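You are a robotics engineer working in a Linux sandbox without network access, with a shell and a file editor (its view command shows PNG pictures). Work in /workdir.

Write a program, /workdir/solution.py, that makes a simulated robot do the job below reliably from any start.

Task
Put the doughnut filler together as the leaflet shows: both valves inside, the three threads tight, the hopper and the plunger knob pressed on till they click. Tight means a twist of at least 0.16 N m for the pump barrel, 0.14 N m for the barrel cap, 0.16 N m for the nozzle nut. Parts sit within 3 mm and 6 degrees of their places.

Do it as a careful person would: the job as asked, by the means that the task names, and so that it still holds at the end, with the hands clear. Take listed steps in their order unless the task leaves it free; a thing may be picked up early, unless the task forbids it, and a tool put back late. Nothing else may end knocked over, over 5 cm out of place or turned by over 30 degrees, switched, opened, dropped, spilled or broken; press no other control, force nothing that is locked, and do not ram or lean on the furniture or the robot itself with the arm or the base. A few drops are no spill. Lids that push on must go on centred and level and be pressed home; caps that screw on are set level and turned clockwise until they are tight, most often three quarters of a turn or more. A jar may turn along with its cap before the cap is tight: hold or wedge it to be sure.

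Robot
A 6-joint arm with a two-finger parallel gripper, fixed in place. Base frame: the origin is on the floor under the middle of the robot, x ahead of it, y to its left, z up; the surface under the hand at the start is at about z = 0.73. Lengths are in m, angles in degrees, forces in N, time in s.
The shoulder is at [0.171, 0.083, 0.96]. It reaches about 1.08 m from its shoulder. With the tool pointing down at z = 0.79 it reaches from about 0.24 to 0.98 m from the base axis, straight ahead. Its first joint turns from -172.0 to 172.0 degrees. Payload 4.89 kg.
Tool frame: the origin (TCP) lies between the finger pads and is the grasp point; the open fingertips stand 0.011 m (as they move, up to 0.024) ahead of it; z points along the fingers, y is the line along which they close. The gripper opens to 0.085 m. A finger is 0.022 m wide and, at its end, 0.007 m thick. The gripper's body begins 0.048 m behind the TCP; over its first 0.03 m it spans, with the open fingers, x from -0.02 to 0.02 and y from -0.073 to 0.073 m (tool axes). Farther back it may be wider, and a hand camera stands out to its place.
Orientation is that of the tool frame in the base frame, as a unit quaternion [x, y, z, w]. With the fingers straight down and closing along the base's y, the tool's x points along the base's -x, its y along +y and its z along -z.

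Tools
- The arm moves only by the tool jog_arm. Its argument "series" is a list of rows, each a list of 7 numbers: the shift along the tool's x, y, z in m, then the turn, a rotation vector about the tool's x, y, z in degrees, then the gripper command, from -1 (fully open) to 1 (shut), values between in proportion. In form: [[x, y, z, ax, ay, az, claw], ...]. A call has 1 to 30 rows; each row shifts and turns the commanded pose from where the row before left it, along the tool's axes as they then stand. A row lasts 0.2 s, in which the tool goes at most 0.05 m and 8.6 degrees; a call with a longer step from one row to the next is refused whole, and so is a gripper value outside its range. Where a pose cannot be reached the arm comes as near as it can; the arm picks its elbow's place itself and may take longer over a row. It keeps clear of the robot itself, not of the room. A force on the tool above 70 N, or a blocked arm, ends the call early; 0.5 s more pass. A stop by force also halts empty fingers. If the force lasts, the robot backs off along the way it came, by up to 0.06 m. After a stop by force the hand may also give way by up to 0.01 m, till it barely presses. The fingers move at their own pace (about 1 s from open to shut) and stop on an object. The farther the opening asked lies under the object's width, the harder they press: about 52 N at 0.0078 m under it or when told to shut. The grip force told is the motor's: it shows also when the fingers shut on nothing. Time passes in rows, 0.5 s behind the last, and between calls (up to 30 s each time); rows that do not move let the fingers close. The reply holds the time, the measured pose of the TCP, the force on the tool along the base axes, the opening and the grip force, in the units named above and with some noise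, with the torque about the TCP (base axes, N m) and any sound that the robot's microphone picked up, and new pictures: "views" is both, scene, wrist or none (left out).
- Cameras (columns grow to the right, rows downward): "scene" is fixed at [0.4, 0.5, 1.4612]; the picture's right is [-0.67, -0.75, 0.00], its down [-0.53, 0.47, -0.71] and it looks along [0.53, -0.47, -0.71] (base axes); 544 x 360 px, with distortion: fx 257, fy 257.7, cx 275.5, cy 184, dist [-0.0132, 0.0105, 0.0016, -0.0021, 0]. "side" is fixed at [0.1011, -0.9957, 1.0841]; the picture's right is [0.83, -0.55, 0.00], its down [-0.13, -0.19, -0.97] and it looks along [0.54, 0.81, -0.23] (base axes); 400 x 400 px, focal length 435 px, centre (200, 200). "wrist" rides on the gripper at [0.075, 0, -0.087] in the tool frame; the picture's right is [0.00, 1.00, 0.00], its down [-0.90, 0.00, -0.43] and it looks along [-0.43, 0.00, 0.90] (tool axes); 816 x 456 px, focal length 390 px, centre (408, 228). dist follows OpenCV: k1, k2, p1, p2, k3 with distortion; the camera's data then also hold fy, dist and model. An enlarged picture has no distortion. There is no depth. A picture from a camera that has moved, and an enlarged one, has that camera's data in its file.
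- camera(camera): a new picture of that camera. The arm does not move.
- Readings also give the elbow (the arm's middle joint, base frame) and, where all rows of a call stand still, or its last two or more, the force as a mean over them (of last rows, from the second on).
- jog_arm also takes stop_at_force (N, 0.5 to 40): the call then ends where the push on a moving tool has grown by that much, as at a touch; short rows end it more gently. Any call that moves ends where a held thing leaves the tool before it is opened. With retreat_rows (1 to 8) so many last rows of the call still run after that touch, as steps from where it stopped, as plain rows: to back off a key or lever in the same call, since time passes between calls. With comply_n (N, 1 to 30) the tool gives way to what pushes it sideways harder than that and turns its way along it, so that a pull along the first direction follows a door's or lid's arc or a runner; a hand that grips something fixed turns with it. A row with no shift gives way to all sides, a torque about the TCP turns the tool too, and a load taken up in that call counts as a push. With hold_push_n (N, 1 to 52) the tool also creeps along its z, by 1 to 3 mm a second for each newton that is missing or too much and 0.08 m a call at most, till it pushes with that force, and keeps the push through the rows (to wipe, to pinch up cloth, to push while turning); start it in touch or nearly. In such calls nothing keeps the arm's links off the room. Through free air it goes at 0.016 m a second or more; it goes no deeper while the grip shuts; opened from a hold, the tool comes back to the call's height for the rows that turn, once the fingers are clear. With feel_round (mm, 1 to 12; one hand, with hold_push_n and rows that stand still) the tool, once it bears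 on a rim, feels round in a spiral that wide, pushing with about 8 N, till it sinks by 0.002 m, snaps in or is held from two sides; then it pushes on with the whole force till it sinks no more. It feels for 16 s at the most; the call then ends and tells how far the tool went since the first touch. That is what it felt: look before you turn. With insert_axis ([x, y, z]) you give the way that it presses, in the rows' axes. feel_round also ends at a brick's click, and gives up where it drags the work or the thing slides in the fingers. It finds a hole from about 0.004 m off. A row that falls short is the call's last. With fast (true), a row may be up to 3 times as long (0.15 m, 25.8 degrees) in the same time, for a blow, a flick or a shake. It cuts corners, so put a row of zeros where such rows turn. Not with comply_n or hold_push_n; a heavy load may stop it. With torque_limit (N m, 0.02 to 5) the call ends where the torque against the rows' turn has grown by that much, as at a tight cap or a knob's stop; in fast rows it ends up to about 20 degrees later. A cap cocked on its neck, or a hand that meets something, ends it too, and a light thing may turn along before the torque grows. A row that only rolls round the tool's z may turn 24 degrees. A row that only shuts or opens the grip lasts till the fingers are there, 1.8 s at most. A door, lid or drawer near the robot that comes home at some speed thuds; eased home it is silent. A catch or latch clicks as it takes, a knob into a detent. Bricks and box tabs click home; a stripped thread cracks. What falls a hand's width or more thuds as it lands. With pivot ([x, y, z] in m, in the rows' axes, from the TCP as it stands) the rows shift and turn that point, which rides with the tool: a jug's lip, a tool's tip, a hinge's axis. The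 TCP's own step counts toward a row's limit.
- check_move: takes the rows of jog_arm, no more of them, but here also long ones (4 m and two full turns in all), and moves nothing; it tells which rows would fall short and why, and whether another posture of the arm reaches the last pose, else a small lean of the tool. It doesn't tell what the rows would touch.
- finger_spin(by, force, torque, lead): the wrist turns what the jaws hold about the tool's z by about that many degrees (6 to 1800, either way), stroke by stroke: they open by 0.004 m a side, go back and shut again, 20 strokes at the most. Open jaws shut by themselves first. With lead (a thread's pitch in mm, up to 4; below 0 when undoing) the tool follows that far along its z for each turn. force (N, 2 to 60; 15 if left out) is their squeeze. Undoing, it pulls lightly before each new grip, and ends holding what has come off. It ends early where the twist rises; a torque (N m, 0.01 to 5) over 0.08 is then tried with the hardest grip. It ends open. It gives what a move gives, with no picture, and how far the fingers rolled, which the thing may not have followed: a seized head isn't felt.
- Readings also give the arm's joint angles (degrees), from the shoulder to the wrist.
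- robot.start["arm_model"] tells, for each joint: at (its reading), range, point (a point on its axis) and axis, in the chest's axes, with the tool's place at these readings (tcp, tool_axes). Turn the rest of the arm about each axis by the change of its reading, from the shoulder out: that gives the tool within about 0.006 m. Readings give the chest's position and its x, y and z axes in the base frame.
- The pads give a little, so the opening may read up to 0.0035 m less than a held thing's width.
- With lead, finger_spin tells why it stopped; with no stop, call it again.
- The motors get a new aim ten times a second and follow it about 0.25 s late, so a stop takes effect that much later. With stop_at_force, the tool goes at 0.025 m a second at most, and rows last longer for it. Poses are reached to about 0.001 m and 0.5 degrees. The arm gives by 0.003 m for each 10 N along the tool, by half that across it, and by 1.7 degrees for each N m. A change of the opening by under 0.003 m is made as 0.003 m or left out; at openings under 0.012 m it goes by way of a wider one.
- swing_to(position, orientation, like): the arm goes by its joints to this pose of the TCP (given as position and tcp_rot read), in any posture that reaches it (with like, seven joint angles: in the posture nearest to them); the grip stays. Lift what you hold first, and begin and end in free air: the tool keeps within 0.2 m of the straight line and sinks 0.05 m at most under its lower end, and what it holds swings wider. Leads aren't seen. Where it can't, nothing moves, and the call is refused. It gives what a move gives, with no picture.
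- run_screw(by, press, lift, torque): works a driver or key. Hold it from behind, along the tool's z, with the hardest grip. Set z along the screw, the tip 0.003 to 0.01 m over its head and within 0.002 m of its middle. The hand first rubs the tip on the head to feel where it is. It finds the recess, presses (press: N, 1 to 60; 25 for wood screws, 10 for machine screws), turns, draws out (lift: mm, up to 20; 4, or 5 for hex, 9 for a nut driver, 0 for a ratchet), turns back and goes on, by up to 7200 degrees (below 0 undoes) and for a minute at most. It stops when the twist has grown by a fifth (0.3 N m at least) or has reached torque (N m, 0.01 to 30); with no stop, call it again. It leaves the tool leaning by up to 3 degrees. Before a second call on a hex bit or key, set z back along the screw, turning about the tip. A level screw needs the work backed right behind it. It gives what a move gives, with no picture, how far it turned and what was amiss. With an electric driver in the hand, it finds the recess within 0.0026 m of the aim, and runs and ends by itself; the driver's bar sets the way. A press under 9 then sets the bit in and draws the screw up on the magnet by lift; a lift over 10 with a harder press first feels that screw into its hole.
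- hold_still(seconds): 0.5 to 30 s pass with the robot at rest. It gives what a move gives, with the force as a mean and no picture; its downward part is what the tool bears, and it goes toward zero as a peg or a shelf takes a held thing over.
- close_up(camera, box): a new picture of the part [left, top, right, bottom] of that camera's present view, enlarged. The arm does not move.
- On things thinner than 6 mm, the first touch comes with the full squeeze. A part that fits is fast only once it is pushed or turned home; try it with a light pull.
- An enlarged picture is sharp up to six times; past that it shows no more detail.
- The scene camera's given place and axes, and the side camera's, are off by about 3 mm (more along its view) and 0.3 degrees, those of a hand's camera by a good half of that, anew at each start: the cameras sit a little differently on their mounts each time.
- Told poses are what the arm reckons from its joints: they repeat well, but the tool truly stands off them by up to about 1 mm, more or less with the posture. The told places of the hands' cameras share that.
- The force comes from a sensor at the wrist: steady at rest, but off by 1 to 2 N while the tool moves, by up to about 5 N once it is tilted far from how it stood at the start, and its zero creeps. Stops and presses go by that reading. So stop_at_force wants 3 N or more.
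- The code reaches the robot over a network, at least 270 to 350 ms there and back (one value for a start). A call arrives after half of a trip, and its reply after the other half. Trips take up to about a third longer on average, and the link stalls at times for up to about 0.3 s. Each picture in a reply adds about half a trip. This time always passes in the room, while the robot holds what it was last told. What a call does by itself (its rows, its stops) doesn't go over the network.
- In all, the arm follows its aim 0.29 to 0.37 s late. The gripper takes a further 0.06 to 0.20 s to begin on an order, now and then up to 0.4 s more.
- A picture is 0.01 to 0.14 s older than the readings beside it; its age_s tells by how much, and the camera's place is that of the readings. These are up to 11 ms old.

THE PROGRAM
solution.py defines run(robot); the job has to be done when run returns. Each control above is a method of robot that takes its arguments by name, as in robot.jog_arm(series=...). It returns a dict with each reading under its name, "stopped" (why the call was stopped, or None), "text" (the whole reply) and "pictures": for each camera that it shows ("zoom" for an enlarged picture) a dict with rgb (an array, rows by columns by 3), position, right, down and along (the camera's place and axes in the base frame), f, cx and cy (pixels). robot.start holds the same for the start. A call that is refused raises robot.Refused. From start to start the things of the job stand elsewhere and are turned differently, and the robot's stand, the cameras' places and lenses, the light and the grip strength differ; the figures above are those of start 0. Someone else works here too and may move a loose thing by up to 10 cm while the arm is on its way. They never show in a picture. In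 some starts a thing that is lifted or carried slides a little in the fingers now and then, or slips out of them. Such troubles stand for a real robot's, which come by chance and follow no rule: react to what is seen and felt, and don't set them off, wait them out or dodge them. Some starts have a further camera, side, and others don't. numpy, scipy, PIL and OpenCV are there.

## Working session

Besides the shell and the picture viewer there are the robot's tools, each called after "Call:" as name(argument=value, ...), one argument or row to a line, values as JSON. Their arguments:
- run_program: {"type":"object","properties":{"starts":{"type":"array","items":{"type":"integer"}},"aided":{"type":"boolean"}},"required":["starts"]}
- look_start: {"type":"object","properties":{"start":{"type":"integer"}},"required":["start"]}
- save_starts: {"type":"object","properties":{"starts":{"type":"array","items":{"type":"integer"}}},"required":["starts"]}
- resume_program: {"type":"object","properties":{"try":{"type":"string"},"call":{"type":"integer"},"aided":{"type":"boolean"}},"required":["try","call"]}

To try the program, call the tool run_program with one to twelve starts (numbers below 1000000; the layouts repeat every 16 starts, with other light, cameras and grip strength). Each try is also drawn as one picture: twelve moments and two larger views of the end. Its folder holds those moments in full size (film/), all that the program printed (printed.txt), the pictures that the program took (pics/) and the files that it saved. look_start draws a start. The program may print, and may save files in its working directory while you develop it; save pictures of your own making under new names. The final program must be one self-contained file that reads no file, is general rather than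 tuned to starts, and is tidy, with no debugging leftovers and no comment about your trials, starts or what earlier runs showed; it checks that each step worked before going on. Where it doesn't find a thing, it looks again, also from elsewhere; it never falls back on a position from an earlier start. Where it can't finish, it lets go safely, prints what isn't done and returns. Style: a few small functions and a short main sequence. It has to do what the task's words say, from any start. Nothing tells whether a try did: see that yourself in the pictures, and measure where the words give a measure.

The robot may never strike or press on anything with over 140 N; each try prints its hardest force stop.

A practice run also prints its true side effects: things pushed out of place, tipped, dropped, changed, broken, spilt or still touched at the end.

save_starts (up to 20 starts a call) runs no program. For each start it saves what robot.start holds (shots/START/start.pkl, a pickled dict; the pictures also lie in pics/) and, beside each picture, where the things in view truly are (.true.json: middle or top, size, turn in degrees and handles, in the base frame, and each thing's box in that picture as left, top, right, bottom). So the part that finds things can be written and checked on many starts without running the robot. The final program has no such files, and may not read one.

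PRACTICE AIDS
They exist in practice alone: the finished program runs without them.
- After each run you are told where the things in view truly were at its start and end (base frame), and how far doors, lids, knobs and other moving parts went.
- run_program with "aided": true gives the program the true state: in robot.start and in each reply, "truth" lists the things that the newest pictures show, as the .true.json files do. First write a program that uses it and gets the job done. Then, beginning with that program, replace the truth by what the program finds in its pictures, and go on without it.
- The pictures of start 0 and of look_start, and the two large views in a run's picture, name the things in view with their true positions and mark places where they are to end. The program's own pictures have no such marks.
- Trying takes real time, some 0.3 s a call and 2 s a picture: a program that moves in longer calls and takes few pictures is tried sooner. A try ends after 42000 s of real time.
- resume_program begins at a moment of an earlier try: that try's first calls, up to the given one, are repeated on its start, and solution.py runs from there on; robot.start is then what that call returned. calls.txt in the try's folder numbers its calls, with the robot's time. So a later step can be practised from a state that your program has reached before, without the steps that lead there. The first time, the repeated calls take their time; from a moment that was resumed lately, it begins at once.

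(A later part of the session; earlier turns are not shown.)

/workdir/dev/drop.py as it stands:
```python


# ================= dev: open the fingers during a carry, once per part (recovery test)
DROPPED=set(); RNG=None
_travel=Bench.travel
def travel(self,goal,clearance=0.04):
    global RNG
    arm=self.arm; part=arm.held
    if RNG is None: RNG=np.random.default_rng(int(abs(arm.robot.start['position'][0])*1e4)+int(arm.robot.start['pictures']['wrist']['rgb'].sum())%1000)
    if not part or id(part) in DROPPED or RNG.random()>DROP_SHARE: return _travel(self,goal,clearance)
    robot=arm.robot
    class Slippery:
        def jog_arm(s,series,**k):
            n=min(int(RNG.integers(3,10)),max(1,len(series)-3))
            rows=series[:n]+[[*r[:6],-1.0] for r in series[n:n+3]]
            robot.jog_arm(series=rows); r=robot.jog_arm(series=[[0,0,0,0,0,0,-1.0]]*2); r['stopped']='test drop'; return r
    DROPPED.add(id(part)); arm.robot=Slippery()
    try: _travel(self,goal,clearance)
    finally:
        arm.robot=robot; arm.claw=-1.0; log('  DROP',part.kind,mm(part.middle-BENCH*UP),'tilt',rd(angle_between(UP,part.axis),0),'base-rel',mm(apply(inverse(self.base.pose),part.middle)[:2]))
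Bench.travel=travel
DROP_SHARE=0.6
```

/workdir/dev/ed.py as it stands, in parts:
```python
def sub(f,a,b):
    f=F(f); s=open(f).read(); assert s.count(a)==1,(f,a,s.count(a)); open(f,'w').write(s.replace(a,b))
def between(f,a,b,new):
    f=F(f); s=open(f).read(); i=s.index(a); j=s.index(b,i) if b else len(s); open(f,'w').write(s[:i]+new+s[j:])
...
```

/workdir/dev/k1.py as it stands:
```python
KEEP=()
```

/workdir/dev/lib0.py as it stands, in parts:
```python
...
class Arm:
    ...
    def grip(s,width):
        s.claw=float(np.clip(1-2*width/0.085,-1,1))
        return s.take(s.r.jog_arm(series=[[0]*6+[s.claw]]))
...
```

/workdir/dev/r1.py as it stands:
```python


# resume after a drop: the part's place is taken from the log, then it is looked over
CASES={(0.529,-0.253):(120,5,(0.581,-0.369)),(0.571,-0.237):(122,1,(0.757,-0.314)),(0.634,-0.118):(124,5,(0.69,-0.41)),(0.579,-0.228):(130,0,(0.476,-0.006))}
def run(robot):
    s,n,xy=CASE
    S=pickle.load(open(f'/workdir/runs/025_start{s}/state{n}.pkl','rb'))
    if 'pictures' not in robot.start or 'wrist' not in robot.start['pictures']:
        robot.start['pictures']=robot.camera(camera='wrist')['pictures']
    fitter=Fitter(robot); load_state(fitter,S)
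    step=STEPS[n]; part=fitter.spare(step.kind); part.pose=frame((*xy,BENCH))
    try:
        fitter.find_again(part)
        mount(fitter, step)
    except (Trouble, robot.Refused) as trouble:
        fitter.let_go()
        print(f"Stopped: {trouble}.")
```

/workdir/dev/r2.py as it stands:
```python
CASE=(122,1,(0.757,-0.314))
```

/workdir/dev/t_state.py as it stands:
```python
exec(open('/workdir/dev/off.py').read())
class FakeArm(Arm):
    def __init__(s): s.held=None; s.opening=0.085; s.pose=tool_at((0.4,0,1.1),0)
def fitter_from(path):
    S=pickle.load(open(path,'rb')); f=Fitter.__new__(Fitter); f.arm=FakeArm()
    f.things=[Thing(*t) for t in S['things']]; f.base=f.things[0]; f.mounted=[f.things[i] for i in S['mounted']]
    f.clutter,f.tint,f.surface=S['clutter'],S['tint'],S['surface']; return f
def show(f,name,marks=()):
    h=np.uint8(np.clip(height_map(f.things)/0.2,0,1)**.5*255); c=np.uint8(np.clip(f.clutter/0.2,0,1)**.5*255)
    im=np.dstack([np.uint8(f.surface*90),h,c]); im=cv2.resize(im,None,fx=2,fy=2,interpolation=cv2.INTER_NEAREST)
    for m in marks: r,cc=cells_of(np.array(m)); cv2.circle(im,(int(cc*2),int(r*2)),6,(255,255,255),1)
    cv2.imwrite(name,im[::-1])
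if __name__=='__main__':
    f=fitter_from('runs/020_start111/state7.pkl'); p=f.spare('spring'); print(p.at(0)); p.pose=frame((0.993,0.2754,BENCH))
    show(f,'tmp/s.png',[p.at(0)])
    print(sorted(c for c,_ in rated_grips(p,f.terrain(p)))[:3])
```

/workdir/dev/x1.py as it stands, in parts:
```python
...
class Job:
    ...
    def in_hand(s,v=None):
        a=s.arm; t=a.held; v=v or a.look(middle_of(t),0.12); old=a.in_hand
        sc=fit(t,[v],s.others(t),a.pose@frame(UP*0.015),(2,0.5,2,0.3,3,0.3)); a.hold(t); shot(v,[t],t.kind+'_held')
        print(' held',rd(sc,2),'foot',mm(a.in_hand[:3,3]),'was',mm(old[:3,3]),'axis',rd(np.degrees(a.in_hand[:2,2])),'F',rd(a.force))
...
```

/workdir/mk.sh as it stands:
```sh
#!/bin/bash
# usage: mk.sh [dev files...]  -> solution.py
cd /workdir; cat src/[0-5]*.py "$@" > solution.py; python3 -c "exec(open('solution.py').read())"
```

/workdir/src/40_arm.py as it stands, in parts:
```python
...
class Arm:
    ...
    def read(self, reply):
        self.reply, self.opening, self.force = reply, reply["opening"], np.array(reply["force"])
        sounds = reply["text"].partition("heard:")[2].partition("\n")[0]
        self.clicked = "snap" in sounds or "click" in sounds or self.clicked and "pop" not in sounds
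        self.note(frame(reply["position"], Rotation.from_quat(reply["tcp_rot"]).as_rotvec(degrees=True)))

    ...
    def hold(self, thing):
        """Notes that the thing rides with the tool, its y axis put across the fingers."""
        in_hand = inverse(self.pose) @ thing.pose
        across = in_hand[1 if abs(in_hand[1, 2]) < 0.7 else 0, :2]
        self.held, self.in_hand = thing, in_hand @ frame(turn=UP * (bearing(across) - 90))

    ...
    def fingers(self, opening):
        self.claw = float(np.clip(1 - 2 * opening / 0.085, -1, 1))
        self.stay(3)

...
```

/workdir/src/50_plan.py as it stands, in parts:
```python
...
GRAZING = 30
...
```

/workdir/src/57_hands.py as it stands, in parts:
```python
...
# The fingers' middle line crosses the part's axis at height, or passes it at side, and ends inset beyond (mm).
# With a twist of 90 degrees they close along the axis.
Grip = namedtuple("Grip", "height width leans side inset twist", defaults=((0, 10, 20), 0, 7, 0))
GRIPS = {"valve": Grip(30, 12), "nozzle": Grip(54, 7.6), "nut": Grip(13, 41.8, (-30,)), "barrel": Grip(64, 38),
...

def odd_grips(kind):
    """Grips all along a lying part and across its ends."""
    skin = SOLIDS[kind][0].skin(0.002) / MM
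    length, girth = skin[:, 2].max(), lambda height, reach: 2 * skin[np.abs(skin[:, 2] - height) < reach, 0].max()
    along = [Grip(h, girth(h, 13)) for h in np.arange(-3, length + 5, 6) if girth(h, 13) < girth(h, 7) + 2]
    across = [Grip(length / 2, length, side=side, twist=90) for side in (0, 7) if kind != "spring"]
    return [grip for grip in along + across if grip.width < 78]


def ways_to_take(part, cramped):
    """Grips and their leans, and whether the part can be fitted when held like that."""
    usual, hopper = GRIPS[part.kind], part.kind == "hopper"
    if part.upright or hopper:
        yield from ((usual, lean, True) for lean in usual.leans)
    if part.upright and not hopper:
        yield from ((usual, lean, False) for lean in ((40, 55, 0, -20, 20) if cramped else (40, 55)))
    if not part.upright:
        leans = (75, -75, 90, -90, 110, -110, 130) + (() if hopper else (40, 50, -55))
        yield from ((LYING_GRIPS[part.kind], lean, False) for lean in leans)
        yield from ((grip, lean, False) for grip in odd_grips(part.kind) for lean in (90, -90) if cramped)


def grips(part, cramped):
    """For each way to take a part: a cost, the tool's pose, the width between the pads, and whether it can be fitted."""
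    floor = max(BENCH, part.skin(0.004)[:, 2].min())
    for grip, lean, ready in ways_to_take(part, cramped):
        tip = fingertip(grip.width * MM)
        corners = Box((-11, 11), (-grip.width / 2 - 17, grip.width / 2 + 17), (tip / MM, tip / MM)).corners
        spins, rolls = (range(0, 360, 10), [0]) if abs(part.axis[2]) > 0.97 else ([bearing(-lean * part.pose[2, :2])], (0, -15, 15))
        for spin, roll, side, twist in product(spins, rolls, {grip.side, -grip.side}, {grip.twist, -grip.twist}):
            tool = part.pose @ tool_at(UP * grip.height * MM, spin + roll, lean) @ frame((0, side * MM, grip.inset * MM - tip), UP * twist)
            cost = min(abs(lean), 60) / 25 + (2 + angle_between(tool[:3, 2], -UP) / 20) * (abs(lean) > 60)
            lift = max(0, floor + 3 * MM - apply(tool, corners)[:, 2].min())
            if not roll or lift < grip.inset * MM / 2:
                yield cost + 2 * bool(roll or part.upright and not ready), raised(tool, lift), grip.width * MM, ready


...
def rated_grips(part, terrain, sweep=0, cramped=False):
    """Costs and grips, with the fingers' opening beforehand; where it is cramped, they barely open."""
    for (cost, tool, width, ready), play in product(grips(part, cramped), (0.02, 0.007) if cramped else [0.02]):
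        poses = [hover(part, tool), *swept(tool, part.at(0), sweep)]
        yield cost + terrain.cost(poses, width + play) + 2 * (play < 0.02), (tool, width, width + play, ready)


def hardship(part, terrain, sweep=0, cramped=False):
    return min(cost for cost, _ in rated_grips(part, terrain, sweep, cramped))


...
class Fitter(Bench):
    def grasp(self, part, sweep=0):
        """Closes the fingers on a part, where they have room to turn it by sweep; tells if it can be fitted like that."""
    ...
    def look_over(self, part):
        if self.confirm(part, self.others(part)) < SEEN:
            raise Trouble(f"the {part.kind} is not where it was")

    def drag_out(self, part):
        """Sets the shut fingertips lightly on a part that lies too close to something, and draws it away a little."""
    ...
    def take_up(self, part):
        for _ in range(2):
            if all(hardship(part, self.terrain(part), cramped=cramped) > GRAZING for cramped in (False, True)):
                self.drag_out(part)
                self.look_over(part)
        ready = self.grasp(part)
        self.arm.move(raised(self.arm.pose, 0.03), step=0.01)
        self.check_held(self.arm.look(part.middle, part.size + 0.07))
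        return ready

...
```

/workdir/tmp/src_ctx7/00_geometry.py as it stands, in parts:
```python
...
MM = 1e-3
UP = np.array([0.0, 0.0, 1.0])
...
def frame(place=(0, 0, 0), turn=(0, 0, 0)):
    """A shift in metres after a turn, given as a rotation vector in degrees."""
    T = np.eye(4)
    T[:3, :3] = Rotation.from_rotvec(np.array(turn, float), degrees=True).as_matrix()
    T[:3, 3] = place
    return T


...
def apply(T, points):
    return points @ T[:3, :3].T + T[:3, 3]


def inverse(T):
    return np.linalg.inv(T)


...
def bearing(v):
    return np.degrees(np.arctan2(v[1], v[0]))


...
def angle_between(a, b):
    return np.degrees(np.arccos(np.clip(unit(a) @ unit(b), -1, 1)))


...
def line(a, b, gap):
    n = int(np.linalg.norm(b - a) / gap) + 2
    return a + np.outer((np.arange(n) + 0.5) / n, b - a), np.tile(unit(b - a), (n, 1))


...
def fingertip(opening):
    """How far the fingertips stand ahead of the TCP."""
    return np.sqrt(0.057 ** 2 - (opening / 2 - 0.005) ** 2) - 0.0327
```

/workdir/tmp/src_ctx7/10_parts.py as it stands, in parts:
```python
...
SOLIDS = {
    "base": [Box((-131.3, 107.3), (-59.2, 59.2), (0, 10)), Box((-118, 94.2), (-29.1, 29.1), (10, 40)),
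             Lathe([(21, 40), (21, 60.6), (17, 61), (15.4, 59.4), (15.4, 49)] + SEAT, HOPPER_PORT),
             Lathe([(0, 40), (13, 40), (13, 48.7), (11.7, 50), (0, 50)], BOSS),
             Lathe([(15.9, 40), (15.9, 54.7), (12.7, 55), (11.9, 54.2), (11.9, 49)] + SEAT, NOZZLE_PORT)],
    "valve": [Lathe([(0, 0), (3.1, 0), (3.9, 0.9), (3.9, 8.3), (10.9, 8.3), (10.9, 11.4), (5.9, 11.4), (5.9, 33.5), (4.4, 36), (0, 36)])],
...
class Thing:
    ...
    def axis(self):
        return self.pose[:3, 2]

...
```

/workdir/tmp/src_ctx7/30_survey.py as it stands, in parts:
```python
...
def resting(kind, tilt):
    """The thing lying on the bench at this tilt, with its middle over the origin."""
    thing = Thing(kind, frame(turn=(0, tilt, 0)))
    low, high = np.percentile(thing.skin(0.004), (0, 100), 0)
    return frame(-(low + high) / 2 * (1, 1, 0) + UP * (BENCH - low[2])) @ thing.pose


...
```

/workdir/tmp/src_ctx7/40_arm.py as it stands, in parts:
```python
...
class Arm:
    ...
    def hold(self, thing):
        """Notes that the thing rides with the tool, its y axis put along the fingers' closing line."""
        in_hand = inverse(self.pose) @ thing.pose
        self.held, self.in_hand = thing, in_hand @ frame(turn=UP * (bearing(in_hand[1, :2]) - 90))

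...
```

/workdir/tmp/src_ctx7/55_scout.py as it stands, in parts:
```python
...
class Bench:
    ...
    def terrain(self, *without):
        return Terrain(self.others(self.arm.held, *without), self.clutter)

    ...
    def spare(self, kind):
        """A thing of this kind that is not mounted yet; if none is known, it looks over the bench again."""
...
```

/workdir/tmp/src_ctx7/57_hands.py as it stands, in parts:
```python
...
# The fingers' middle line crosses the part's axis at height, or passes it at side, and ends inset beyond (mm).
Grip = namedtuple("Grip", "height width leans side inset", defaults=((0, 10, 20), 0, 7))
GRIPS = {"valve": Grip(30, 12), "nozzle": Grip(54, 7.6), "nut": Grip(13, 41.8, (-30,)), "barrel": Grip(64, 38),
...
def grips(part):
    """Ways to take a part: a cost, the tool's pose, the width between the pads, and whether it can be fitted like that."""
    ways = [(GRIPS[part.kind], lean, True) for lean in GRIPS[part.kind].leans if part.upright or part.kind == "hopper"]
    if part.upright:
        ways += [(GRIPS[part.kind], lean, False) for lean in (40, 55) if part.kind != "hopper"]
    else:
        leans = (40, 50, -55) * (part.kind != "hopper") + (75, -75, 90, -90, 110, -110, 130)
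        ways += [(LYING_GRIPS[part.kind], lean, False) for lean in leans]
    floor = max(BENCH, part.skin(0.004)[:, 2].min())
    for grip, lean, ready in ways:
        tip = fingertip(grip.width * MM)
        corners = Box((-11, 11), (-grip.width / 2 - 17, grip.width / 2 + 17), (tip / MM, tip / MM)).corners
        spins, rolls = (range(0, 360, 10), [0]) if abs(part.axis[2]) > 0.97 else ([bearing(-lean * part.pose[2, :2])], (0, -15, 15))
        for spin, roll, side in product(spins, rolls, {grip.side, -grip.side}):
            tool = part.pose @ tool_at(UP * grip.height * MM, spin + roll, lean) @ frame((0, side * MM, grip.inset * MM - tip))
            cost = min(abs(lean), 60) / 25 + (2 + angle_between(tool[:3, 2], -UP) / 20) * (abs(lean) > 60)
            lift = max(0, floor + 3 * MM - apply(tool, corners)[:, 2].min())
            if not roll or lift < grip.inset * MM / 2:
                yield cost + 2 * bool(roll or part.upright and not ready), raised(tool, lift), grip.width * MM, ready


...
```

```bash
cd /workdir && grep -v " check " runs/031_start122/log.txt | cut -c1-200 | head -50
```

```text
  find valve 0.44 ([757.4, -314.0, 739.9], 103.0) 4
   fit#1 valve confirm 0.54 at [757.4, -314.0, 739.5] moved 0.4 tilt 102.1 colour True
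   fit#2 valve confirm 0.54 at [757.4, -314.0, 739.8] moved 0.3 tilt 103.7 colour True
    ~ t585 z45.9 F[-0.3, 0.3, -0.4] w0.0/33 stopped in row 8: F
 dragged valve [746.6, -313.3, 739.8] t594 z74.8 F[-0.8, -0.1, -0.8] w0.0/32
   fit#3 valve confirm 0.59 at [746.9, -314.6, 738.8] moved 1.6 tilt 104.0 colour True
   fit#4 valve grasp 0.61 moved [0.1, 0.2, 0.2] 1.8 tilt 104.5 z 13.4
  !! grasp the fingers missed the valve
CHECK valve False -27.7 tilt 104.5 t649 z126.2 F[0.2, 0.2, -0.6] w84.8/0
  find valve 0.45 ([745.9, -309.1, 740.4], 103.0) 4
   fit#7 valve confirm 0.57 at [745.9, -309.6, 738.7] moved 1.7 tilt 103.8 colour True
   fit#8 valve confirm 0.57 at [746.0, -309.4, 738.5] moved 0.3 tilt 104.2 colour True
   fit#9 valve grasp 0.6 moved [-0.3, 0.2, 0.4] 1.5 tilt 104.8 z 13.3
  !! grasp the fingers missed the valve
CHECK valve False -27.7 tilt 104.8 t752 z126.7 F[-0.2, -1.0, 0.3] w85.3/0
  find valve 0.43 ([744.4, -301.9, 739.8], 103.0) 4
   fit#12 valve confirm 0.58 at [744.3, -302.4, 738.4] moved 1.6 tilt 103.8 colour True
   fit#13 valve confirm 0.57 at [744.5, -302.4, 738.4] moved 0.2 tilt 103.8 colour True
   fit#14 valve grasp 0.57 moved [-0.2, 0.5, 0.2] 1.2 tilt 104.3 z 12.9
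  !! grasp the fingers missed the valve
CHECK valve False -28.1 tilt 104.3 t854 z126.8 F[-0.9, -0.2, -0.9] w84.8/0
  find valve 0.43 ([742.8, -296.0, 739.9], 103.0) 4
   fit#17 valve confirm 0.56 at [742.9, -296.2, 738.5] moved 1.5 tilt 104.7 colour True
   fit#18 valve confirm 0.58 at [742.9, -296.4, 738.5] moved 0.2 tilt 104.0 colour True
   fit#19 valve grasp 0.59 moved [-0.2, 0.1, 0.4] 1.5 tilt 104.6 z 13.3
  !! grasp the fingers missed the valve
CHECK valve False -27.7 tilt 104.6 t955 z126.9 F[-0.4, -0.1, -0.8] w84.8/0
  find valve 0.45 ([741.4, -290.2, 740.1], 103.0) 4
   fit#22 valve confirm 0.55 at [741.5, -290.7, 739.0] moved 1.2 tilt 104.4 colour True
   fit#23 valve confirm 0.55 at [741.3, -290.4, 738.7] moved 0.4 tilt 105.2 colour True
   fit#24 valve grasp 0.57 moved [-0.4, 0.3, 0.5] 1.9 tilt 105.7 z 13.9
  !! grasp the fingers missed the valve
CHECK valve False -27.1 tilt 105.7 t1055 z127.3 F[0.0, -0.3, -1.8] w85.3/0
  find valve 0.47 ([739.7, -284.7, 740.5], 103.0) 4
   fit#27 valve confirm 0.55 at [739.8, -285.0, 739.4] moved 1.2 tilt 104.2 colour True
   fit#28 valve confirm 0.54 at [739.6, -284.9, 738.8] moved 0.6 tilt 105.2 colour True
    ~ t1135 z45.8 F[0.2, -0.3, -0.1] w0.0/34 stopped in row 7: F
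 dragged valve [729.1, -287.6, 738.8] t1143 z74.8 F[-0.5, -0.1, -0.9] w0.0/35
   fit#29 valve confirm 0.56 at [731.6, -288.2, 738.6] moved 2.5 tilt 104.3 colour True
   fit#30 valve grasp 0.62 moved [-0.1, 0.2, -1.3] 4.7 tilt 99.7 z 11.7
   fit#31 valve grasp 0.0 moved [0.0, 0.0, 0.0] 0.0 tilt 99.8 z 11.4
 grasp valve t1179 z30.3 F[0.5, -1.0, 0.9] w12.0/44 inhand [26.5, -0.7, 6.4] lean 30.0
   fit#32 valve check_held 0.62 moved [0.4, -0.8, 0.0] 0.0 tilt 99.8 z 40.8
   fit#33 valve check_held 0.75 moved [-0.4, 1.1, 1.7] 1.7 tilt 101.4 z 42.6
   fit#34 valve check_held 0.69 moved [0.1, 0.0, -0.0] 0.0 tilt 103.2 z 37.2
    ~ t1199 z31.0 F[-0.4, -0.1, 0.7] w12.0/44 stopped in row 6: F
 lower gap 1.2 off [0.1, 0.6] tilt 103.0 t1199 z31.0 F[-0.4, -0.1, 0.7] w12.0/44
   fit#35 valve confirm 0.51 at [404.9, -429.6, 739.0] moved 1.1 tilt 100.6 colour True
   fit#36 valve grasp 0.69 moved [-0.1, 0.2, 0.8] 2.1 tilt 102.7 z 13.1
   fit#37 valve grasp 0.69 moved [-0.5, -0.1, 0.0] 0.0 tilt 102.8 z 12.8
```

```bash
cd /workdir && cat > dev/t_room.py <<'E'
__name__='x'
exec(open('/workdir/dev/t_state.py').read())
f=fitter_from('runs/025_start122/state1.pkl'); p=f.spare('valve')
for y in (80,90,100,260,270,280):
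    p.pose=frame((0.746,-0.309,0),UP*y)@resting('valve',103); T=f.terrain(p)
    for c,(tool,w,o,r) in sorted(rated_grips(p,T,0,True),key=lambda x:x[0])[:2]:
        print(y,round(c,1),'w',round(w*1e3,1),'open',round(o*1e3,1),'tip in part',np.round(apply(inverse(p.pose)@tool,UP*fingertip(w))*1e3,1),'lean',round(angle_between(tool[:3,2],-UP)))
E
python3 dev/t_room.py; ls runs/031_start122/*.jpg | head -12; awk '$2>605 && $2<640' runs/031_start122/calls.txt | tr '\n' ';'; python3 - <<'E'
import cv2,numpy as np,glob
fs=[glob.glob(f'/workdir/runs/031_start122/o{n:03d}*.jpg')[0] for n in (4,9,14,30)]
ims=[cv2.resize(cv2.imread(f),(612,342)) for f in fs]
cv2.imwrite('/workdir/tmp/a.png',np.vstack([np.hstack(ims[:2]),np.hstack(ims[2:])]))
E
```

```text
80 9.8 w 36.0 open 43.0 tip in part [-1.2 -0.  16.1] lean 13
80 9.8 w 36.0 open 43.0 tip in part [-1.2 -0.  16.1] lean 13
90 38.2 w 36.0 open 56.0 tip in part [-1.2 -7.  16.1] lean 13
90 38.2 w 36.0 open 56.0 tip in part [-1.2 -7.  16.1] lean 13
100 39.8 w 36.0 open 43.0 tip in part [-1.2 -7.  16.1] lean 13
100 39.8 w 36.0 open 43.0 tip in part [-1.2 -7.  16.1] lean 13
260 13.4 w 36.0 open 56.0 tip in part [-1.2  7.  16.1] lean 13
260 13.4 w 36.0 open 56.0 tip in part [-1.2  7.  16.1] lean 13
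270 38.0 w 36.0 open 56.0 tip in part [-1.2  7.  16.1] lean 13
270 38.0 w 36.0 open 56.0 tip in part [-1.2  7.  16.1] lean 13
280 9.7 w 36.0 open 43.0 tip in part [-1.2 -0.  16.1] lean 13
280 9.7 w 36.0 open 43.0 tip in part [-1.2 -0.  16.1] lean 13
runs/031_start122/o001_valve_confirm.jpg
runs/031_start122/o002_valve_confirm.jpg
runs/031_start122/o003_valve_confirm.jpg
runs/031_start122/o004_valve_grasp.jpg
runs/031_start122/o005_valve_check.jpg
runs/031_start122/o006_valve_check.jpg
runs/031_start122/o007_valve_confirm.jpg
runs/031_start122/o008_valve_confirm.jpg
runs/031_start122/o009_valve_grasp.jpg
runs/031_start122/o010_valve_check.jpg
runs/031_start122/o011_valve_check.jpg
runs/031_start122/o012_valve_confirm.jpg
301 607.8 s jog_arm;302 608.9 s jog_arm;303 609.2 s close_up;304 611.8 s jog_arm;305 614.0 s jog_arm;306 615.1 s jog_arm;307 615.5 s close_up;308 617.8 s jog_arm;309 619.3 s jog_arm;310 620.9 s jog_arm;311 622.4 s jog_arm;312 623.8 s jog_arm;313 626.1 s jog_arm;314 628.2 s jog_arm;315 630.3 s jog_arm;316 632.2 s jog_arm;317 633.9 s jog_arm;318 636.1 s jog_arm;
```

View /workdir/tmp/a.png

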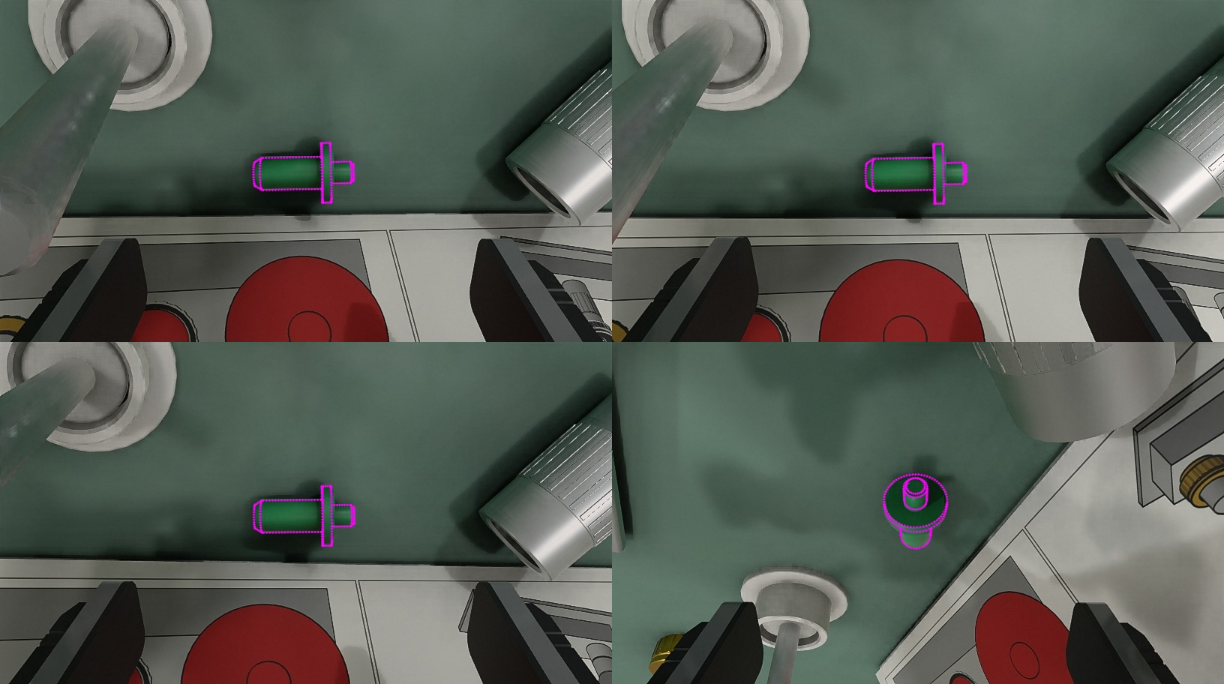

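```bash
cd /workdir && python3 - <<'E'
exec(open('/workdir/dev/ed.py').read())
sub('57','''# With a twist of 90 degrees they close along the axis.
Grip = namedtuple("Grip", "height width leans side inset twist", defaults=((0, 10, 20), 0, 7, 0))''','''Grip = namedtuple("Grip", "height width leans side inset", defaults=((0, 10, 20), 0, 7))''')
between('57','def odd_grips(','def ways_to_take','''def grips_along(kind):
    """Grips at each height where the part's girth is the same under the whole pad."""
    skin = SOLIDS[kind][0].skin(0.002) / MM
    girth = lambda height, reach: 2 * skin[np.abs(skin[:, 2] - height) < reach, 0].max()
    return [Grip(h, girth(h, 13)) for h in np.arange(1, skin[:, 2].max(), 6) if girth(h, 13) < min(girth(h, 7) + 2, 70)]


''')
sub('57','in odd_grips(part.kind)','in grips_along(part.kind)')
sub('57','''        for spin, roll, side, twist in product(spins, rolls, {grip.side, -grip.side}, {grip.twist, -grip.twist}):''','''        for spin, roll, side in product(spins, rolls, {grip.side, -grip.side}):''')
sub('57','grip.inset * MM - tip), UP * twist)','grip.inset * MM - tip))')
sub('40','''        across = in_hand[1 if abs(in_hand[1, 2]) < 0.7 else 0, :2]
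        self.held, self.in_hand = thing, in_hand @ frame(turn=UP * (bearing(across) - 90))''','''        self.held, self.in_hand = thing, in_hand @ frame(turn=UP * (bearing(in_hand[1, :2]) - 90))''')
sub('40','''its y axis put across the fingers."""''','''its y axis put along the fingers' closing line."""''')
between('57','''        for _ in range(2):
            if all(hardship''','        ready = self.grasp(part)','''        if hardship(part, self.terrain(part), cramped=part.upright) > GRAZING:
            with suppress(Trouble):
                self.drag_out(part)
            self.look_over(part)
''')
E
sed -n '/def drag_out/,/def hemmed_in/p' src/57_hands.py; echo "CASE=(124,5,(0.69,-0.41))" > dev/r2.py; ./mk.sh dev/hook.py dev/dbg.py dev/k1.py dev/r1.py dev/r2.py
```

```text
    def drag_out(self, part):
        """Sets the shut fingertips lightly on a part that lies too close to something, and draws it away a little."""
        arm = self.arm
        touch, shift = cheapest(drags(part, self.terrain(part)), f"reach the {part.kind}")
        arm.fingers(0)
        self.travel(raised(touch, 0.03))
        arm.aim(raised(touch, 0.004))
        self.zero = arm.load(part.middle)
        if arm.move(raised(touch, -0.005), step=0.001, stop_at_force=3):
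            arm.relax(self.zero, 4)
        arm.move(frame(shift) @ arm.pose, step=0.002)
        arm.move(raised(arm.pose, 0.03), step=0.01)
        part.pose = frame(0.6 * shift) @ part.pose

    def take_up(self, part):
        if hardship(part, self.terrain(part), cramped=part.upright) > GRAZING:
            with suppress(Trouble):
                self.drag_out(part)
            self.look_over(part)
        ready = self.grasp(part)
        self.arm.move(raised(self.arm.pose, 0.03), step=0.01)
        self.check_held(self.arm.look(part.middle, part.size + 0.07))
        return ready

    def fetch(self, part):
        """Takes up a part so that it can be fitted; one that lies is first turned round or stood up."""
        for attempt in range(4):
            if attempt or not part.upright:
                self.look_over(part)
            if self.take_up(part):
                return
            self.set_down()
        raise Trouble(f"the {part.kind} cannot be stood up")

    def hemmed_in(self, part):
```

Call:
resume_program(
  try="025_start124",
  call=1071,
)

```text
start 124: the program ran to its end; ended at 2490 s after 225 calls; force stops 0; side effects: none; picture: runs/032_start124/film.png
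truly, at the start (base frame, m): filler base middle [0.634, -0.118, 0.76], turned -88.0 degrees; valve middle [0.464, -0.062, 0.748], turned -4.0 degrees; valve middle [0.574, -0.276, 0.748], turned 36.0 degrees; piston middle [0.719, -0.398, 0.791], turned -88.0 degrees; return spring middle [0.656, -0.324, 0.745], turned -37.0 degrees; filling nozzle middle [0.526, -0.172, 0.772], turned 151.0 degrees; hopper lid middle [0.557, 0.259, 0.747], turned -52.0 degrees; pump barrel middle [0.897, -0.421, 0.749], turned -166.0 degrees; barrel cap middle [0.532, -0.48, 0.738], turned 144.0 degrees; plunger knob middle [0.475, -0.263, 0.744], turned 180.0 degrees; nozzle nut middle [0.366, -0.367, 0.738], turned 109.0 degrees; hopper middle [0.731, 0.217, 0.77], turned 124.0 degrees; draining board middle [0.648, 0.09, 0.739], turned -90.0 degrees; leaflet middle [0.888, -0.127, 0.863], turned -86.0 degrees
truly, at the end (base frame, m): filler base middle [0.635, -0.118, 0.76], turned -88.0 degrees; valve middle [0.633, -0.042, 0.789], turned -91.0 degrees; valve middle [0.637, -0.203, 0.789], turned 47.0 degrees; piston middle [0.636, -0.131, 0.838], turned 49.0 degrees; return spring middle [0.656, -0.324, 0.745], turned -37.0 degrees; filling nozzle middle [0.638, -0.202, 0.827], turned -66.0 degrees; hopper lid middle [0.557, 0.259, 0.747], turned -52.0 degrees; pump barrel middle [0.635, -0.13, 0.808], turned 18.0 degrees; barrel cap middle [0.532, -0.48, 0.738], turned 144.0 degrees; plunger knob middle [0.475, -0.263, 0.744], turned 180.0 degrees; nozzle nut middle [0.637, -0.202, 0.784], turned -119.0 degrees; hopper middle [0.731, 0.217, 0.77], turned 124.0 degrees; leaflet middle [0.888, -0.127, 0.863], turned -86.0 degrees; draining board middle [0.648, 0.09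, 0.739], turned -90.0 degrees; piston holder middle [0.719, -0.398, 0.741], turned -88.0 degrees
piston: the piston is not where it was
```

```bash
cd /workdir && grep -v " check " runs/032_start124/log.txt | cut -c1-170 | head -50
```

```text
  find holder 0.33 ([715.9, -398.8, 741.0], 0.0) 4
   fit#1 holder confirm 0.52 at [719.8, -397.0, 741.2] moved 4.3 tilt 0.7 colour True
  find piston 0.33 ([688.8, -409.2, 738.0], 94.0) 4
   fit#2 piston confirm 0.57 at [690.6, -409.4, 738.9] moved 2.1 tilt 93.9 colour True
   fit#3 piston confirm 0.58 at [690.7, -409.3, 739.1] moved 0.2 tilt 94.0 colour True
    ~ t2114 z49.9 F[-1.2, 0.3, 0.7] w0.0/41 stopped in row 7: F
 dragged piston [680.2, -406.8, 739.1] t2123 z78.8 F[-1.4, -0.1, 0.0] w0.0/41
   fit#4 piston confirm 0.22 at [679.2, -406.8, 739.6] moved 1.1 tilt 96.0 colour True
  !! fetch the piston is not where it was
CHECK piston False -34.4 tilt 96.0 t2159 z215.2 F[-1.3, -0.3, 0.3] w84.8/0
  find holder 0.64 ([719.7, -397.2, 741.0], 0.0) 4
   fit#18 holder confirm 0.61 at [719.9, -397.3, 741.0] moved 0.2 tilt 0.0 colour True
  find piston 0.44 ([688.4, -409.3, 737.7], 94.0) 4
   fit#19 piston confirm 0.6 at [686.9, -409.1, 739.1] moved 2.1 tilt 94.5 colour True
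   fit#20 piston confirm 0.59 at [687.0, -408.8, 739.1] moved 0.3 tilt 93.8 colour True
    ~ t2267 z50.0 F[-0.5, -0.2, 0.6] w0.0/42 stopped in row 7: F
 dragged piston [676.5, -406.2, 739.1] t2275 z78.8 F[-1.1, -0.6, 0.0] w0.0/27
   fit#21 piston confirm 0.61 at [678.5, -407.8, 739.1] moved 2.6 tilt 94.6 colour True
   fit#22 piston grasp 0.74 moved [0.4, -0.5, -0.3] 0.4 tilt 94.6 z 13.4
   fit#23 piston grasp 0.63 moved [-0.0, -0.8, 0.0] 0.0 tilt 94.4 z 13.4
 grasp piston t2314 z28.2 F[-1.1, -0.1, 0.5] w9.9/52 inhand [107.8, 0.3, 23.1] lean 4.0
   fit#24 piston check_held 0.56 moved [0.2, 0.0, -0.0] 0.0 tilt 94.3 z 43.2
   fit#25 piston check_held 0.53 moved [-0.3, -0.2, -0.0] 0.0 tilt 94.1 z 36.9
    ~ t2329 z27.8 F[-1.2, -0.5, 1.3] w9.9/52 stopped in row 8: F
 lower gap -1.2 off [0.4, -0.1] tilt 94.0 t2329 z27.8 F[-1.2, -0.5, 1.3] w9.9/52
   fit#26 piston confirm 0.63 at [416.0, -389.3, 739.4] moved 1.0 tilt 94.0 colour True
   fit#27 piston grasp 0.43 moved [0.5, -0.0, -0.6] 0.1 tilt 94.1 z 12.8
   fit#28 piston grasp 0.59 moved [1.4, -0.5, -0.0] 0.0 tilt 94.0 z 13.0
 grasp piston t2372 z25.7 F[-0.7, -0.8, 0.5] w9.9/52 inhand [29.9, 0.6, 62.8] lean 54.0
   fit#29 piston check_held 0.59 moved [0.1, 0.0, 0.0] 0.0 tilt 94.0 z 42.8
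   fit#30 piston check_held 0.67 moved [-0.1, 0.0, -0.0] 0.0 tilt 0.5 z 23.9
    ~ t2392 z68.1 F[0.3, 1.0, 2.1] w9.9/52 stopped in row 6: F
 lower gap 0.9 off [0.4, 0.1] tilt 0.0 t2392 z68.1 F[0.3, 1.0, 2.1] w9.9/52
   fit#31 piston confirm 0.69 at [415.8, -389.0, 787.5] moved 1.0 tilt 0.0 colour True
   fit#32 piston grasp 0.74 moved [0.1, -0.1, 0.0] 0.0 tilt 0.0 z 0.0
   fit#33 piston grasp 0.67 moved [0.9, 0.3, 0.0] 0.0 tilt 0.1 z 0.2
 grasp piston t2432 z121.5 F[-0.9, -0.2, 0.3] w9.9/52 inhand [-0.2, 0.0, 121.3] lean 0.0
   fit#34 piston check_held 0.69 moved [0.1, -0.1, 0.0] 0.0 tilt 0.1 z 30.1
   fit#35 piston check_held 0.64 moved [-0.2, 0.2, 0.0] 0.0 tilt 0.4 z 135.2
   fit#35 base insert 0.71 moved [-0.0, 0.5, -0.7] 0.0 tilt 0.1 z -0.7
   fit#36 barrel insert 0.69 moved [-0.1, -0.1, -0.0] 0.1 tilt 0.2 z 40.0
    ~ t2451 z229.0 F[-1.1, -0.2, -12.8] w9.9/51 stopped in row 10: F
 lower gap 57.7 off [0.4, -0.2] tilt 0.0 t2451 z229.0 F[-1.1, -0.2, -12.8] w9.9/51
 push 12  t2454 z228.3 F[-1.8, 0.1, 10.4] w9.9/52 foot 107.0 mean force: [-2.02, 0.13, 9.54]
 push 20  t2458 z216.3 F[-1.4, -0.4, 13.3] w9.9/52 foot 95.0 mean force: [-2.08, 0.18, 13.74]
 push 28  t2461 z185.0 F[-1.3, -0.5, 13.8] w9.9/52 foot 63.7 mean force: [-1.44, -0.25, 13.84]
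 push 36  t2464 z162.5 F[-2.8, 0.5, 29.6] w9.9/52 foot 41.2 mean force: [-2.76, 0.6, 24.4]
CHECK piston True 1.0 tilt 0.9 t2489 z215.2 F[-1.2, -0.5, 0.0] w84.8/0
STATE 6 time 2489.1
```

```bash
cd /workdir; ./mk.sh dev/hook.py dev/dbg.py dev/k1.py dev/drop.py
```

```text
(no output)
```

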